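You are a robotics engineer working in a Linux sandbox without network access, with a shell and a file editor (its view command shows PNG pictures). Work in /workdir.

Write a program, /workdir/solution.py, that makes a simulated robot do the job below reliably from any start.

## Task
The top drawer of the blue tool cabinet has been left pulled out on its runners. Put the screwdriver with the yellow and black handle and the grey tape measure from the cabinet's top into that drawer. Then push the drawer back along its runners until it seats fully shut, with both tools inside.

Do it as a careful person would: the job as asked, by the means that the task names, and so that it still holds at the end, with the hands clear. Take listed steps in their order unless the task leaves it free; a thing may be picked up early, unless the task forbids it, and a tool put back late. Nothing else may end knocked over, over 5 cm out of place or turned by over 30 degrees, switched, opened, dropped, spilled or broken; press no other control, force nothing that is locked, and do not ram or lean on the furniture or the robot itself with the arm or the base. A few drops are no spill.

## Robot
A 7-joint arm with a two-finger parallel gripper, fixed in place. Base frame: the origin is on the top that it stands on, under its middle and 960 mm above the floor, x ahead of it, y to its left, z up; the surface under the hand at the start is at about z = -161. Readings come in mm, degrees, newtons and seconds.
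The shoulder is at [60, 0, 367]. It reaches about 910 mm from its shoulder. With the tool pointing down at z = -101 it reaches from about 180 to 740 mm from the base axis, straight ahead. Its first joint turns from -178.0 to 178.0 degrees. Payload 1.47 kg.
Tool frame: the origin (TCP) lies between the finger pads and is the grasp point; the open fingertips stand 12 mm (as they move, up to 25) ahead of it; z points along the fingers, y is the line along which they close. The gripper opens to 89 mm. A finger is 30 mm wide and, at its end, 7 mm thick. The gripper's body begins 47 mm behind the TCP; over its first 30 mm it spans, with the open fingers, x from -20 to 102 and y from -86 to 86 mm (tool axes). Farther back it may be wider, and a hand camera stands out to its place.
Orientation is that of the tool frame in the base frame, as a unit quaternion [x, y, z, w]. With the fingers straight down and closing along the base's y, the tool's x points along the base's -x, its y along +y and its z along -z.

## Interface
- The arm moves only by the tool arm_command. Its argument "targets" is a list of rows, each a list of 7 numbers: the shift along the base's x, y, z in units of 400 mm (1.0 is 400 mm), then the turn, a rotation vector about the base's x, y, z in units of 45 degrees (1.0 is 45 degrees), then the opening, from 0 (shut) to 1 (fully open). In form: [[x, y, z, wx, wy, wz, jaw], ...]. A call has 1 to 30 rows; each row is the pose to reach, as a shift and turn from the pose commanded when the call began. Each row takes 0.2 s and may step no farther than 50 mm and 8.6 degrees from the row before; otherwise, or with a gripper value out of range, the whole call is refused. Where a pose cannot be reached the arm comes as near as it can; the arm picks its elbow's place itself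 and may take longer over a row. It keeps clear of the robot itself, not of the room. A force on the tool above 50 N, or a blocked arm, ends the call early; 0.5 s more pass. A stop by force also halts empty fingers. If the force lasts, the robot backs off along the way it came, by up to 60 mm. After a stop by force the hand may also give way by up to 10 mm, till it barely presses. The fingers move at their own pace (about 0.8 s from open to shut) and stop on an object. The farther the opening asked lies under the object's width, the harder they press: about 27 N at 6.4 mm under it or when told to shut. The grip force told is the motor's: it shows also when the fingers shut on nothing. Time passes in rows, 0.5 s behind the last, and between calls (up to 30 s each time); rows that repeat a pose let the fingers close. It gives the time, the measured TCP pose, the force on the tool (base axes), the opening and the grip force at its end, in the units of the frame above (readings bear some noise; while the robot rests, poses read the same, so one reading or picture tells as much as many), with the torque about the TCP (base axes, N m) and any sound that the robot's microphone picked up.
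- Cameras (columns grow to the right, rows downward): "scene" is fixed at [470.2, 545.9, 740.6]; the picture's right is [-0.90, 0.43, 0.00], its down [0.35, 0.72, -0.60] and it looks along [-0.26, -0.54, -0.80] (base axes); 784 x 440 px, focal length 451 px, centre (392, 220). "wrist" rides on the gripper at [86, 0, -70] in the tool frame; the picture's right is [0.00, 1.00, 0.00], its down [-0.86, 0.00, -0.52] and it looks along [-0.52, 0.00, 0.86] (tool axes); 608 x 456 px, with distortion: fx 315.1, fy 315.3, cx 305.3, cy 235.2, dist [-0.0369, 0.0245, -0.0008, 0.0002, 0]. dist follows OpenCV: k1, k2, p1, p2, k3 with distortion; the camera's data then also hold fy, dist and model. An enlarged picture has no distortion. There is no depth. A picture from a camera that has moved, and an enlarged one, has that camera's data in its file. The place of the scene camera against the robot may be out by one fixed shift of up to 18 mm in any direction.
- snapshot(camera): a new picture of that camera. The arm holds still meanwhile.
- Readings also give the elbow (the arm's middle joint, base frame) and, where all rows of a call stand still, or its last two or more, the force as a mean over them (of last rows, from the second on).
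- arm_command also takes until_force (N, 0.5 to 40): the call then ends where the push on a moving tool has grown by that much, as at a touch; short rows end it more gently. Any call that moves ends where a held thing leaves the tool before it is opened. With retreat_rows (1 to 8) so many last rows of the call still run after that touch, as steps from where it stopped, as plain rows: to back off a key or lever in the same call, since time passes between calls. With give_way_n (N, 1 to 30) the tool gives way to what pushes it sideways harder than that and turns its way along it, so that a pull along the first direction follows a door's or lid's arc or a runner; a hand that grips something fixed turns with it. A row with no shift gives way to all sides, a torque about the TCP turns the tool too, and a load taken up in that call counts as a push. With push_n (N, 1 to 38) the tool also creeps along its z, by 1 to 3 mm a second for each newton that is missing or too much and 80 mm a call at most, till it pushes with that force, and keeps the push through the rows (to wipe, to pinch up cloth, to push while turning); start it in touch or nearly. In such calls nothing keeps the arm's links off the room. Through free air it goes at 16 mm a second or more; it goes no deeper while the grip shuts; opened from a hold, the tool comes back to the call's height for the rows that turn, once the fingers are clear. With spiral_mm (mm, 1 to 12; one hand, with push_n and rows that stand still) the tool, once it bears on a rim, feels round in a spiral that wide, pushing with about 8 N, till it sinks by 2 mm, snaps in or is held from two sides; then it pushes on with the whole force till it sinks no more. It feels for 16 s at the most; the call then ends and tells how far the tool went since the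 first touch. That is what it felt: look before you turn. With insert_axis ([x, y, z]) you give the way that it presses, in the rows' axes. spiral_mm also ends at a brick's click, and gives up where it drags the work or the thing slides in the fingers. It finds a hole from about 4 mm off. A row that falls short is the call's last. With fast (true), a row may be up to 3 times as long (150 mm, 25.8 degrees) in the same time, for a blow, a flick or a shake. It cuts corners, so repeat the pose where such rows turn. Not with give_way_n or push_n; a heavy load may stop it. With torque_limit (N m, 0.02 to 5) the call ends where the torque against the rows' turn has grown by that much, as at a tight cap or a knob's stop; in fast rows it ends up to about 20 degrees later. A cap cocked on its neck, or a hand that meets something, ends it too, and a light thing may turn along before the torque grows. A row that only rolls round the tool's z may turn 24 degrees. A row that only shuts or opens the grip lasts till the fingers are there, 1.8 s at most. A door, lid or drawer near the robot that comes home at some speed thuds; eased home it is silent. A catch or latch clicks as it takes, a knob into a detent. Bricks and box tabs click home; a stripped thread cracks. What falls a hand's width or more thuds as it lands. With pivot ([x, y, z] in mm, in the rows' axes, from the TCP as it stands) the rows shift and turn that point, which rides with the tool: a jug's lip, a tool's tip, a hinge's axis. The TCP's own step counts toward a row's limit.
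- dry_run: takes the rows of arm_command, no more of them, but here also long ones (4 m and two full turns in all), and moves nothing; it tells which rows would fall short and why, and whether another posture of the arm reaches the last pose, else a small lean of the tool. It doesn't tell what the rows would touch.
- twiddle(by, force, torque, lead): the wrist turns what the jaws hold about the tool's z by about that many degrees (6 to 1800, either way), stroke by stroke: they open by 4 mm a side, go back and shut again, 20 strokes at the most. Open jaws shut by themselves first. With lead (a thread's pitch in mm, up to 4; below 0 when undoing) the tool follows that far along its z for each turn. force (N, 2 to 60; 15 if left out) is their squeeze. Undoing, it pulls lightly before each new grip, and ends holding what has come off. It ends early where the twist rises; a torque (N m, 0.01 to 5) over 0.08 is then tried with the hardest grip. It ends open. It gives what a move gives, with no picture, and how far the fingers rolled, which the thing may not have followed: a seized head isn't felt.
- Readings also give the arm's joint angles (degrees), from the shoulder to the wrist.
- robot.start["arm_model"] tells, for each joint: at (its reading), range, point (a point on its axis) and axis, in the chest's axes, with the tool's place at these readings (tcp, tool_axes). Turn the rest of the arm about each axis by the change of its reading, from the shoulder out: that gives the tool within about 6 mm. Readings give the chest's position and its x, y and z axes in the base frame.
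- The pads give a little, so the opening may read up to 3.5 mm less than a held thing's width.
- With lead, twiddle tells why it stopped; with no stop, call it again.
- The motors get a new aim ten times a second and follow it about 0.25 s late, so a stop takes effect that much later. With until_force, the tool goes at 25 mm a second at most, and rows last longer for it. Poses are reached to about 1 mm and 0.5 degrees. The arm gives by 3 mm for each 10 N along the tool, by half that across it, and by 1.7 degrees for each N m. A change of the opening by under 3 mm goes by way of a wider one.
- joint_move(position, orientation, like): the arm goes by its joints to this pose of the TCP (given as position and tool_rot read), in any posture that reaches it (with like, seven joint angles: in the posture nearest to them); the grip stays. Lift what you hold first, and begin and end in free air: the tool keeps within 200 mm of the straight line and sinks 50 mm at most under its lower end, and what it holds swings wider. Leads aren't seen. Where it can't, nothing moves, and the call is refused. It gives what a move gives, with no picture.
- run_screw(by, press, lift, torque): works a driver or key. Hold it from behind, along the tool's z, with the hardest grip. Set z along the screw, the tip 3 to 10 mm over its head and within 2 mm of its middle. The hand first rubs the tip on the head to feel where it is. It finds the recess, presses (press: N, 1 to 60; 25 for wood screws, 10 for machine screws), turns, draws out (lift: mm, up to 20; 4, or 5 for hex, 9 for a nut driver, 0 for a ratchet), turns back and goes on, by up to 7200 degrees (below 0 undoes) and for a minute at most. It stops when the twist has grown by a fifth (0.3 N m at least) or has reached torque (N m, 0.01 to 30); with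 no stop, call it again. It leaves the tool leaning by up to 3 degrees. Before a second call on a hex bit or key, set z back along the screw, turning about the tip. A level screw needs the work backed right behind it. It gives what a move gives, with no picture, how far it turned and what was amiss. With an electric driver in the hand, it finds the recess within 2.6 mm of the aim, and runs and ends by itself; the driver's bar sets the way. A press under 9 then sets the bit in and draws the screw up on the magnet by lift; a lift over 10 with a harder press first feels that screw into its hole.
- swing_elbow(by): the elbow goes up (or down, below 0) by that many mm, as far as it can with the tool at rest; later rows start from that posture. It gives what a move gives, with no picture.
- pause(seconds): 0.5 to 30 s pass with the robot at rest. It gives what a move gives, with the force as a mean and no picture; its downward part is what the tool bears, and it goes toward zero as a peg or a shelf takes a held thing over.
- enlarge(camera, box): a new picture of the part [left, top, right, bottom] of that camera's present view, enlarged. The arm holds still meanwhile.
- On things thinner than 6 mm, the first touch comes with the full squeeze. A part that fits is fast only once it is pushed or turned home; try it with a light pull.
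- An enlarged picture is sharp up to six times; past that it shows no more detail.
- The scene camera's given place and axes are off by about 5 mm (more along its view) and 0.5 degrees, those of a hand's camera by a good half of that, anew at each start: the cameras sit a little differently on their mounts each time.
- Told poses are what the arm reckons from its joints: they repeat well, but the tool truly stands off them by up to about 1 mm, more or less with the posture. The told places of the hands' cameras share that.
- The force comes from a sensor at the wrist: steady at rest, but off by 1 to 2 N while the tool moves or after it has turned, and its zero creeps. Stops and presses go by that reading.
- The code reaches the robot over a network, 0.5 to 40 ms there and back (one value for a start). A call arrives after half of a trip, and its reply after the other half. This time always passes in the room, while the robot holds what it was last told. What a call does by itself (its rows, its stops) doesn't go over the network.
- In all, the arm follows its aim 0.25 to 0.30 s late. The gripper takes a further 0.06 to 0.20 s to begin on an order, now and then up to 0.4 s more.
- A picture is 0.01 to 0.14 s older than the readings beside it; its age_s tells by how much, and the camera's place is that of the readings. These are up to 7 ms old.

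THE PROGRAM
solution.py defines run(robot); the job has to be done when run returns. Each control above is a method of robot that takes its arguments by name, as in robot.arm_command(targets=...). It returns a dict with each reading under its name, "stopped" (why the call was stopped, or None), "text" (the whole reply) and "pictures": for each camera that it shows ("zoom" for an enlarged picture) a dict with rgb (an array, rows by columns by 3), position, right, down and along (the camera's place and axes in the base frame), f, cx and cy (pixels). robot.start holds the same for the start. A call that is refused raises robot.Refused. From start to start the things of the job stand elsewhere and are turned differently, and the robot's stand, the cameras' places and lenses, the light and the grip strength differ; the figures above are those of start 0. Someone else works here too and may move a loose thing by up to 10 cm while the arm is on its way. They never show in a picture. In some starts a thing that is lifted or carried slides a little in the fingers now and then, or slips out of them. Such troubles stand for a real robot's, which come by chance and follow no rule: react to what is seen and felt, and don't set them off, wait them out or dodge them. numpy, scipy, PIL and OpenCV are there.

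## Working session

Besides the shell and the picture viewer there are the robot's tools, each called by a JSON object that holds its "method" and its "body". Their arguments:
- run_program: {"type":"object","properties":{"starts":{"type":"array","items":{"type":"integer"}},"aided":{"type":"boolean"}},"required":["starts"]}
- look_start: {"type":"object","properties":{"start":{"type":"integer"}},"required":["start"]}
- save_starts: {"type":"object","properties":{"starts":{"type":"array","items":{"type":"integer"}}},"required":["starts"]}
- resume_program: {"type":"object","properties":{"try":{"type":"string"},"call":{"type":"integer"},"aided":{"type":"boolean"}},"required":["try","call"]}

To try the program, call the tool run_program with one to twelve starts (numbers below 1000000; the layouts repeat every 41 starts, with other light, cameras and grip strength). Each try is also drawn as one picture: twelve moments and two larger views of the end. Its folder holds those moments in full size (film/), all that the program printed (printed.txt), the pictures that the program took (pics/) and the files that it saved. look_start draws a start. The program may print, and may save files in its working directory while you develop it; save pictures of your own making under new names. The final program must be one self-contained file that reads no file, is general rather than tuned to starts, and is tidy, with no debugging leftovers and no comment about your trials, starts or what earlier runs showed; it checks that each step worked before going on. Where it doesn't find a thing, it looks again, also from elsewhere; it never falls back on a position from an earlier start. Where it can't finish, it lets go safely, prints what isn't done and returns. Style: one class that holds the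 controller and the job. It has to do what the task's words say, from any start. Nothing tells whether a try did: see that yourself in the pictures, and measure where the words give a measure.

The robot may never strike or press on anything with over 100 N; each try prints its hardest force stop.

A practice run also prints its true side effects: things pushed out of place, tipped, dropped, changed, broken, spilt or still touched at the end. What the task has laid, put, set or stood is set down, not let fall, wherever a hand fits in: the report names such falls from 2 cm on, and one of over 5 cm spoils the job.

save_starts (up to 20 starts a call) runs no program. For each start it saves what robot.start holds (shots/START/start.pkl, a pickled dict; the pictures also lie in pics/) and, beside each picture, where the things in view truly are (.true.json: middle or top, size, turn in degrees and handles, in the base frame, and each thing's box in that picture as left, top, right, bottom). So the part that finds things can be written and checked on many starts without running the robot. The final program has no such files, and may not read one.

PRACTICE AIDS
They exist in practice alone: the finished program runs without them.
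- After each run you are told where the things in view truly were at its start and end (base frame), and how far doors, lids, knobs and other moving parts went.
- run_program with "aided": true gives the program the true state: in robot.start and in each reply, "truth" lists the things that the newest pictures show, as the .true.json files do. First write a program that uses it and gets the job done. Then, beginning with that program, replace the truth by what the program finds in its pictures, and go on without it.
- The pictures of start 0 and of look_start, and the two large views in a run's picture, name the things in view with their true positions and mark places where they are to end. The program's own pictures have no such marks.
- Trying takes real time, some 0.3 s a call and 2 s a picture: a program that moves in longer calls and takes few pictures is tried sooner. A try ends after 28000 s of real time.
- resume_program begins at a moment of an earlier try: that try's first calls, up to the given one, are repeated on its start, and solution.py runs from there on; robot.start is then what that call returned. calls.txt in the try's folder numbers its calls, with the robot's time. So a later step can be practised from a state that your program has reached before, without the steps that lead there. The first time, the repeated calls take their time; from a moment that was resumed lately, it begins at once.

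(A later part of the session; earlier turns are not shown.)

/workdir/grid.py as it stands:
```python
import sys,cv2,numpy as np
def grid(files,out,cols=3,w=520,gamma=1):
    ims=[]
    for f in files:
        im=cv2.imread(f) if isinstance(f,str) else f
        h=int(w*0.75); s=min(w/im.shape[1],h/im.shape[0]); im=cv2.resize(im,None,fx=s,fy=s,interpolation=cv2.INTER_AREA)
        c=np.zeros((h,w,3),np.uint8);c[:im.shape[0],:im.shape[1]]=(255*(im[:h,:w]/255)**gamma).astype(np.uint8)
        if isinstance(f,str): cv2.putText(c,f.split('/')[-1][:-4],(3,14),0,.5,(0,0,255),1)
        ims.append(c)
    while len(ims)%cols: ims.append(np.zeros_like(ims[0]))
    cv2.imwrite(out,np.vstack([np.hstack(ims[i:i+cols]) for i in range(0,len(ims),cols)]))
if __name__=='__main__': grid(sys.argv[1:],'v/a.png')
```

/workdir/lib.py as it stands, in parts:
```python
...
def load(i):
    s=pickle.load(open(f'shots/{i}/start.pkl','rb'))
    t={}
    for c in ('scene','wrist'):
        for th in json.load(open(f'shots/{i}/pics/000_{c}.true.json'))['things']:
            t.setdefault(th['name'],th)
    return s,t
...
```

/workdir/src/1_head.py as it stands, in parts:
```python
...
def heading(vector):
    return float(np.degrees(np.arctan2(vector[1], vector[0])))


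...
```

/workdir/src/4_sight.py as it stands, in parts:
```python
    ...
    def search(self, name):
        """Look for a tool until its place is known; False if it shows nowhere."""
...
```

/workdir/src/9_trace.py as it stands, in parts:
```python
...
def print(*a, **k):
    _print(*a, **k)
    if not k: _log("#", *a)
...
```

```bash
cd /workdir; cat runs/010_start53/trace.txt | cut -c1-200 | sed -n 25,80p; for s in 45 46 47 55; do echo == $s; grep -B3 -A3 "left the tool" runs/010_start$s/trace.txt | cut -c1-200; done
```

```text
# The screwdriver slipped out of the fingers; looking for it.
   . arm 1 27.9 [400.3, 87.6, 71.9] F [-0.3, -0.2, -0.4] gap 46.5 [-4, 16, 15, 152, -16, 13, -8] 
   . arm 4 29.3 [400.2, 87.8, 122.2] F [-0.8, -0.1, 0.0] gap 46.8 [-9, 4, 22, 154, -4, 23, -18] 
   . arm 1 30.0 [400.1, 87.6, 122.1] F [-0.6, 0.2, -0.2] gap 46.8 [-9, 4, 22, 154, -4, 23, -18] 
   . arm 3 31.2 [429.6, 94.1, 190.0] F [-0.5, -0.3, -0.4] gap 88.8 [-8, -3, 22, 146, 2, 37, -2] 
   . snapshot 5
       screw 0 0.81 [367.  61.  16.] -146
       tape  0 0.47 [216.  30.  33.] 94
   . arm 4 35.2 [401.7, 84.9, 97.4] F [-0.5, 0.1, 0.1] gap 58.8 [-8, 10, 19, 153, -12, 18, -12] 
   . snapshot 6
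       screw 0 0.74 [368.  62.  16.] -146
       tape  0 0.23 [215.  28.  33.] 97
   . arm 3 38.0 [402.5, 84.7, 97.9] F [-0.2, -0.2, -0.2] gap 58.8 [-8, 10, 20, 153, -10, 18, -13] 
   . arm 15 41.5 [402.1, 85.5, 26.8] F [0.1, 0.0, -0.1] gap 58.8 [4, 26, 5, 149, -24, 6, -1] 
   . snapshot 7
# between screwdriver 0.59 [3.2 0.5]
   . arm 1 43.4 [402.0, 85.5, 26.9] F [0.5, -0.1, 0.3] gap 33.3 [4, 26, 5, 149, -24, 6, -1] 
   . arm 4 44.7 [402.1, 85.1, 73.3] F [0.0, 0.4, -0.7] gap 33.3 [-4, 16, 15, 152, -18, 14, -7] 
   . arm 21 49.5 [111.6, -249.7, 72.5] F [-0.3, 0.3, -0.6] gap 33.3 [-82, 5, 3, 171, -1, 5, -97] 
   . arm 22 54.5 [111.9, -249.9, -35.8] F [-0.2, 0.0, -1.1] gap 33.3 [-77, 40, -2, 161, -4, -20, -94] 
   . arm 16 58.2 [112.2, -250.4, -113.4] F [0.4, 0.1, -0.8] gap 33.3 [-75, 60, -4, 150, -7, -30, -90] 
   . arm 13 61.0 [111.6, -250.4, -134.5] F [-0.6, 0.0, 0.5] gap 33.3 [-74, 64, -4, 146, -7, -31, -90] stopped in row 11: the force on the tool changed by as much 
   . arm 1 62.1 [111.5, -249.1, -134.5] F [-0.3, -0.1, 0.3] gap 47.1 [-74, 65, -4, 146, -7, -31, -90] 
   . arm 4 63.5 [111.4, -249.6, -84.8] F [0.0, 0.3, -0.1] gap 47.1 [-74, 53, -5, 154, -8, -27, -89] 
   . arm 5 65.1 [111.2, -249.6, 73.5] F [-0.5, -0.1, -0.4] gap 47.1 [-86, 4, 6, 171, -10, 4, -91] 
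   . snapshot 8
       screw -161 0.66 [  74. -265. -146.] -162
   . arm 21 70.7 [192.4, -274.8, 299.7] F [0.3, 0.3, -0.3] gap 88.8 [-100, -38, 33, 150, 21, 65, 8] 
   . snapshot 9
       screw -161 0.85 [  73. -260. -146.] -161
       tape  0 0.80 [220.  35.  33.] 94
   . arm 22 77.2 [269.3, -5.4, 153.2] F [-0.1, 0.1, 0.5] gap 62.1 [-37, -34, 58, 170, 21, 46, -50] 
   . arm 8 79.7 [224.1, 66.8, 100.6] F [-0.3, 0.1, -0.2] gap 62.1 [-8, -11, 49, 173, -14, 34, -43] 
   . snapshot 10
       tape  0 0.29 [221.  24.  33.] 94
   . arm 15 84.0 [337.9, 39.9, 223.5] F [-0.2, 0.1, 0.0] gap 88.8 [-17, -32, 27, 162, 19, 49, -15] 
   . snapshot 11
       tape  0 0.57 [218.  29.  33.] 95
   . arm 16 89.7 [231.0, 45.9, 104.0] F [0.1, 0.2, -0.5] gap 62.1 [-14, -15, 43, 175, 6, 33, 104] 
   . snapshot 12
       tape  0 0.70 [217.  31.  33.] 96
   . arm 22 96.0 [230.8, 47.8, 103.5] F [0.0, 0.4, 0.1] gap 62.1 [7, -13, 17, 175, -8, 32, -28] 
   . arm 6 97.8 [229.8, 48.5, 104.6] F [-0.2, 0.0, 0.0] gap 62.1 [13, -12, 11, 175, -10, 33, -65] 
   . arm 15 101.3 [217.4, 31.5, 36.9] F [0.4, 0.4, -0.1] gap 62.1 [8, 12, 0, 171, -54, 14, -36] 
   . snapshot 13
# between tape measure 0.28 [11.   0.5]
   . arm 1 103.2 [218.1, 32.3, 37.8] F [0.7, -0.4, 3.5] gap 32.1 [8, 12, 0, 171, -55, 14, -35] 
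   . arm 3 105.0 [217.7, 31.8, 82.8] F [0.0, 0.8, 0.8] gap 33.6 [7, -7, 11, 177, -19, 26, -61] 
   . arm 16 108.4 [335.6, -178.5, 81.3] F [0.9, 0.2, -0.4] gap 0.0 [-19, 14, -10, 148, -10, 30, -38] stopped in row 15: the held thing left the tool; the command
# The tape measure slipped out of the fingers; looking for it.
   . arm 1 109.8 [335.3, -177.6, 81.1] F [0.3, 0.2, -0.3] gap 47.7 [-19, 14, -10, 148, -10, 29, -38] 
   . arm 4 111.1 [335.5, -177.2, 131.3] F [0.4, -0.2, -0.2] gap 47.7 [-18, 4, -11, 148, -11, 39, -39] 
   . arm 1 111.9 [335.7, -177.4, 131.5] F [0.5, -0.1, -0.7] gap 47.7 [-18, 4, -11, 148, -11, 39, -39] 
   . arm 8 114.1 [360.3, -194.8, 189.9] F [0.2, 0.2, -0.5] gap 88.8 [-21, -8, -12, 151, -2, 37, 2] 
   . snapshot 14
       screw 0 0.34 [ 91. 241.  15.] -111
== 45
   . arm 1 32.4 [77.1, -310.0, 36.9] F [0.2, 0.5, -0.8] gap 33.6 [-78, 20, -3, 158, 25, 2, 42] 
   . arm 17 36.3 [350.8, -319.7, 72.9] F [0.4, -0.2, 0.1] gap 33.2 [-48, 24, 0, 136, 1, 20, 21] 
   . arm 22 41.3 [351.0, -319.2, -35.3] F [0.2, -0.1, 0.2] gap 0.0 [-48, 44, 0, 130, 2, 7, 21] 
   . arm 16 42.0 [351.1, -319.3, -35.1] F [-0.3, -0.1, -0.2] gap 0.0 [-48, 44, 0, 130, 2, 7, 21] stopped in row 1: the held thing left the tool; the commande
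# The screwdriver slipped out of the fingers; looking for it.
   . arm 1 43.3 [351.0, -319.1, -35.3] F [-0.4, -0.4, -0.4] gap 46.9 [-48, 44, 0, 130, 2, 7, 21] 
   . arm 4 44.7 [351.2, -318.7, 14.9] F [0.0, -0.4, -0.3] gap 46.9 [-47, 34, 0, 134, 2, 12, 21] 
== 46
# between tape measure 0.4 [5.7 4. ]
   . arm 1 60.1 [255.0, -41.4, 37.3] F [0.2, -0.2, 0.2] gap 31.8 [30, 17, -28, 166, 49, 16, -31] 
   . arm 3 61.5 [255.0, -41.3, 83.3] F [-0.1, 0.0, -2.5] gap 31.8 [46, -6, -64, 172, -16, 23, 14] 
   . arm 17 65.2 [281.2, 291.1, 81.7] F [0.2, -0.2, 0.5] gap 0.0 [80, 19, -27, 142, 34, 32, 25] stopped in row 16: the held thing left the tool; the command heard: thud
# The tape measure slipped out of the fingers; looking for it.
   . arm 1 66.5 [281.6, 290.3, 81.8] F [0.1, -0.1, 0.1] gap 48.1 [79, 19, -27, 142, 34, 32, 25] 
   . arm 4 67.9 [281.5, 289.4, 131.1] F [0.0, -0.2, 0.2] gap 48.1 [83, 9, -33, 144, 22, 38, 34] 
== 47
   . arm 1 28.6 [169.5, -311.8, 27.6] F [0.5, -0.1, 0.4] gap 33.2 [-67, 24, -1, 154, 13, 2, 20] 
   . arm 3 29.7 [169.8, -310.6, 72.3] F [0.3, -0.1, -0.7] gap 33.2 [-60, 13, -9, 157, 9, 11, 24] 
   . arm 8 31.9 [354.7, -261.0, 73.0] F [0.0, 0.4, -0.1] gap 33.2 [-42, 19, 1, 144, -1, 16, 30] 
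   . arm 22 33.1 [354.4, -260.4, 63.1] F [-0.3, -0.2, 0.1] gap 0.0 [-42, 21, 1, 144, -1, 15, 29] stopped in row 4: the held thing left the tool; the commande
# The screwdriver slipped out of the fingers; looking for it.
   . arm 1 34.2 [354.7, -260.6, 63.2] F [0.0, -0.1, 0.1] gap 46.4 [-42, 21, 1, 144, -1, 15, 29] 
   . arm 4 35.5 [354.0, -260.2, 113.7] F [-0.3, -0.1, 0.0] gap 46.4 [-42, 11, 1, 145, 0, 23, 29] 
== 55
# between tape measure 0.83 [8.1 0.5]
   . arm 1 61.8 [225.0, 135.1, 37.1] F [0.5, -0.3, 0.5] gap 32.0 [-5, 19, 34, 163, -64, 21, 20] 
   . arm 4 63.7 [223.9, 135.7, 82.8] F [0.3, 0.0, -2.5] gap 32.0 [-55, 23, 85, 166, -58, 37, 13] 
   . arm 22 68.7 [368.5, -285.9, 80.8] F [-1.0, -1.1, -0.2] gap 0.0 [-85, 35, 44, 126, -42, 47, 0] stopped in row 22: the held thing left the tool; the command heard: thud
# The tape measure slipped out of the fingers; looking for it.
   . arm 1 70.0 [370.6, -283.1, 80.7] F [0.4, 0.2, 0.2] gap 47.9 [-85, 35, 44, 126, -42, 47, 0] 
   . arm 4 71.3 [369.9, -281.9, 130.5] F [-0.1, 0.2, 0.3] gap 47.9 [-90, 28, 51, 128, -35, 52, -5] 
```

```bash
cd /workdir; cat > solution.py <<'E'
import numpy as np
def run(robot):
    def show(r): print(r["time"], r["position"], r["force"], r["wrist_torque"], r["finger_gap"], r["grip_force"], r["stopped"])
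    show(robot.start); print(robot.start["text"][:900])
    robot.snapshot(camera="wrist"); robot.snapshot(camera="scene")
    for k in range(4): show(robot.pause(seconds=1.0))
    robot.snapshot(camera="wrist")
E
```

```text
(no output)
```

{"method": "resume_program", "body": {"try": "010_start54", "call": 39}}

```text
start 54: the program ran to its end; ended at 67 s after 7 calls; force stops 1, the hardest at 50 N; side effects: tape measure is still touched; picture: runs/011_start54/film.png
truly, at the start (base frame, mm): cross screwdriver middle [449.0, -120.0, 15.0], turned 54.0 degrees; top tool cabinet drawer middle [459.0, 176.0, -119.0], slid to 220.0 (shut 0.0, open 375.0); tape measure middle [299.0, 3.0, 33.0], turned 170.0 degrees; hex key middle [287.0, 266.0, -159.0], turned 132.0 degrees
truly, at the end (base frame, mm): cross screwdriver middle [590.0, 75.0, -146.0], turned -25.0 degrees; top tool cabinet drawer middle [459.0, 176.0, -119.0], slid to 220.0 (shut 0.0, open 375.0); tape measure middle [334.0, 111.0, 36.0], turned 163.0 degrees; hex key middle [358.0, 115.0, -159.0], turned 168.0 degrees; hex key set middle [478.0, 214.0, -147.0], turned 144.0 degrees; hex key middle [287.0, 266.0, -159.0], turned 132.0 degrees; insulating tape middle [288.0, -288.0, 10.0], turned 135.0 degrees
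truly, parts that move: top tool cabinet drawer slides from 0 (shut) to 375 (open) mm: 220 at the start, 220 to 220 on the way, 220 at the end; second tool cabinet drawer slides from 0 (shut) to 375 (open) mm: 0 at the start, 0 to 0 on the way, 0 at the end; third tool cabinet drawer slides from 0 (shut) to 375 (open) mm: 0 at the start, 0 to 0 on the way, 0 at the end
60.2 [339.7, 114.1, 83.2] [-2.1, -2.4, 4.9] [-0.15, -0.1, -0.07] 32.8 27.9 stopped in row 7: the force on the tool passed its limit at 50 N (the readings are from after the stop); the commanded pose is now the measured one
time: 60.2
position: [339.7, 114.1, 83.2]
tool_rot: [0.984, -0.15, -0.093, 0.006]
force: [-2.1, -2.4, 4.9]
wrist_torque: [-0.15, -0.1, -0.07]
finger_gap: 32.8
grip_force: 27.9
joint angles: [58.2, 12.1, -34.4, 153.6, 25.9, 28.2, 17.0]
elbow: [140.1, 73.1, 644.0]
joints allow a turn about the tool's z of: [180.0, -200.0]
chest position: [0.0, -0.0, 366.9]
chest axes: [[1.0, 0.0, 0.0001], [0.0, 1.0, 0.0], [-0.0001, 0.0, 1.0]]
stops so far: 1, the hardest at 50 N
stopped in row 7: the force on the tool passed its limit at 50 N (the readings are from after the stop); the commanded pose is now the measured one
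61.9 [339.5, 114.1, 83.1] [-1.9, -2.5, 4.8] [-0.17, -0.07, -0.1] 32.8 28.0 None
63.4 [339.5, 114.1, 83.1] [-2.3, -2.4, 4.7] [-0.19, -0.11, -0.09] 32.8 28.0 None
65.0 [339.4, 114.1, 83.1] [-2.2, -2.6, 4.6] [-0.16, -0.09, -0.09] 32.8 27.4 None
66.5 [339.4, 114.1, 83.1] [-2.2, -2.6, 4.8] [-0.17, -0.09, -0.09] 32.8 28.3 None
```

```bash
cd /workdir; ls runs/011_start54/pics; python -c "
import cv2,glob
from grid import grid
f=sorted(glob.glob('runs/011_start54/pics/*.png'))[-3:-1]
ims=[cv2.imread(x) for x in f]
grid(ims,'v/a.png',2,600)"
```

```text
050_wrist.json
050_wrist.png
051_scene.json
051_scene.png
057_wrist.json
057_wrist.png
```

View /workdir/v/a.png

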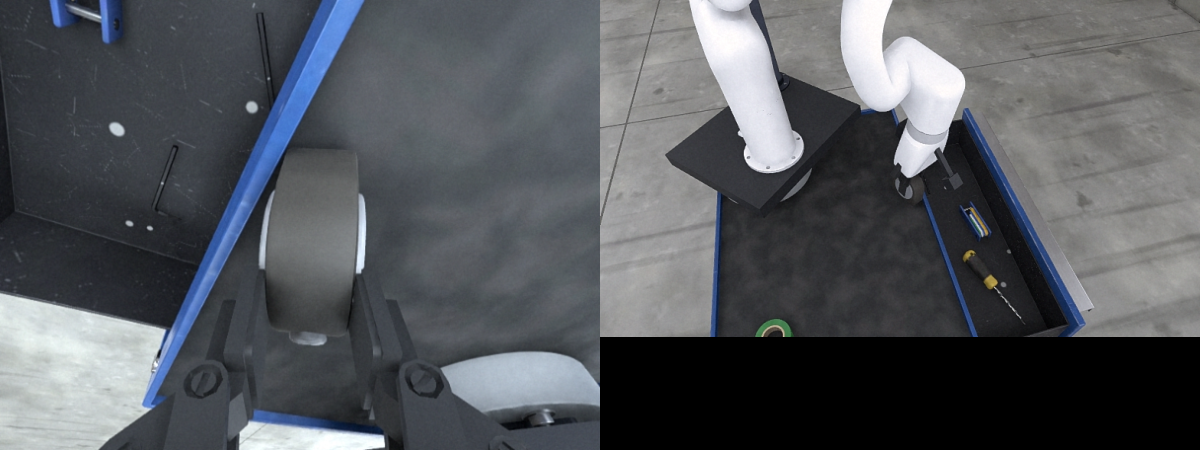

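```bash
cd /workdir; for d in runs/009* runs/010*; do echo -n "$d: "; python - <<E
import re
L=open('$d/trace.txt').read().split('\n')
out=[]
for i,l in enumerate(L):
    m=re.search(r'arm (\d+) [\d.]+ \[(.*?)\] F \[(.*?)\] gap ([\d.]+)',l)
    if not m: continue
    z=float(m.group(2).split(',')[2]);g=float(m.group(4))
    if i and 'between' in L[i-1] : out.append('grip z=%.0f g=%.1f'%(z,g))
    if 'force on the tool changed' in l and g>5: out.append('touch %.0f g=%.1f |'%(z+161,g))
    if 'left the tool' in l: out.append('SLIP |')
print(' '.join(out))
E
done
```

```text
runs/009_start41: grip z=31 g=33.1 touch 30 g=33.1 | grip z=38 g=31.9 touch 42 g=31.9 |
runs/009_start42: grip z=30 g=6.1 grip z=30 g=30.4 touch 31 g=30.4 | grip z=37 g=32.0 touch 38 g=32.0 |
runs/009_start43: grip z=27 g=33.1 touch 27 g=33.1 | grip z=38 g=32.0 touch 38 g=32.0 |
runs/010_start44: grip z=30 g=33.6 touch 30 g=33.6 | grip z=38 g=31.9 touch 37 g=31.9 |
runs/010_start45: grip z=28 g=33.6 SLIP | grip z=38 g=31.8 touch 40 g=31.8 |
runs/010_start46: grip z=27 g=33.3 touch 28 g=32.9 | grip z=37 g=31.8 SLIP |
runs/010_start47: grip z=28 g=33.2 SLIP | grip z=105 g=61.9 grip z=105 g=61.9 grip z=38 g=31.9 touch 43 g=31.9 |
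runs/010_start48: grip z=32 g=29.2 touch 33 g=29.2 | grip z=38 g=32.0 touch 80 g=33.1 | touch 79 g=32.8 |
runs/010_start49: grip z=101 g=58.8 grip z=28 g=33.6 grip z=30 g=32.5 grip z=30 g=31.8 touch 30 g=31.8 | grip z=37 g=31.8 touch 37 g=31.8 |
runs/010_start50: grip z=37 g=31.9 touch 36 g=31.9 | grip z=32 g=32.3 touch 32 g=32.3 |
runs/010_start51: grip z=28 g=33.2 grip z=28 g=32.8 grip z=28 g=32.8 touch 189 g=32.8 | grip z=28 g=32.5 touch 189 g=32.5 | grip z=28 g=32.0 touch 188 g=32.0 | grip z=27 g=33.2 touch 188 g=33.2 | grip z=27 g=32.5 touch 188 g=32.5 | grip z=28 g=32.0 touch 28 g=32.0 |
runs/010_start52: grip z=27 g=33.3 grip z=28 g=33.3 grip z=28 g=33.3 touch 189 g=33.3 | grip z=30 g=33.3 grip z=27 g=33.3 grip z=27 g=33.3 touch 28 g=32.5 | grip z=107 g=61.6 grip z=108 g=61.6 grip z=107 g=61.6 grip z=108 g=61.6 grip z=37 g=32.0 touch 43 g=32.0 |
runs/010_start53: grip z=27 g=33.3 SLIP | grip z=27 g=33.3 touch 26 g=33.3 | grip z=38 g=32.1 SLIP |
runs/010_start54: grip z=27 g=32.8 touch 27 g=32.8 | grip z=37 g=32.0 touch 242 g=32.0 | grip z=37 g=32.0 SLIP |
runs/010_start55: grip z=30 g=33.3 touch 29 g=32.7 | grip z=37 g=32.0 SLIP |
```

```bash
cd /workdir; for s in 45 46 47 55; do echo == $s; grep -A12 "slipped" runs/010_start$s/trace.txt | grep -e "-161" | head -3; tail -1 runs/010_start$s/trace.txt; python - <<E
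import pickle,numpy as np
exec(open('src/1_head.py').read())
S=pickle.load(open('runs/010_start$s/shots.pkl','rb'))[-1]
for n,p in S['tools'].items():
    q=np.linalg.inv(S['cabinet'])@p; print(n,q[:3,3].round(),round(heading(q[:3,0])))
E
done; python -c "
import cv2,pickle
from grid import grid
grid([pickle.load(open(f'runs/010_start{s}/shots.pkl','rb'))[-1]['pic']['rgb'][...,::-1] for s in (45,46,47,55)],'v/a.png',2,560)"
```

```text
== 45
       screw -161 0.85 [ 361. -359. -146.] -67
       screw -161 0.77 [ 362. -358. -146.] -67
cabinet [ 246.5 -199. ] 0.3 221.00000000000003
screwdriver [ 115. -159. -146.] -71
tape measure [ 102.  138. -128.] 91
== 46
       screw -161 0.88 [ -60.  327. -146.] -22
       tape  -161 0.66 [ 299.  331. -145.] 15
       screw -161 0.98 [ -62.  324. -146.] -21
cabinet [ 98.6 248.9] 89.3 220.99999999999997
screwdriver [  77.  159. -146.] -111
tape measure [  84. -199. -145.] -74
== 47
       screw -161 0.74 [ 355. -298. -146.] 121
       screw -161 0.77 [ 355. -299. -146.] 120
       tape  -161 0.35 [ 438. -418. -128.] -90
cabinet [ 251.5 -101. ] -0.0 221.00000000000003
tape measure [ 104.  177. -128.] 87
screwdriver [ 104. -198. -145.] 120
== 55
       screw -161 0.50 [  30. -356. -146.] 0
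       tape  -161 0.67 [ 380. -289. -145.] 154
       screw -161 0.73 [  28. -356. -146.] -3
cabinet [ 195.4 -252.7] -90.4 220.00000000000006
screwdriver [ 104. -164. -146.] 90
tape measure [  35.  184. -145.] -115
```

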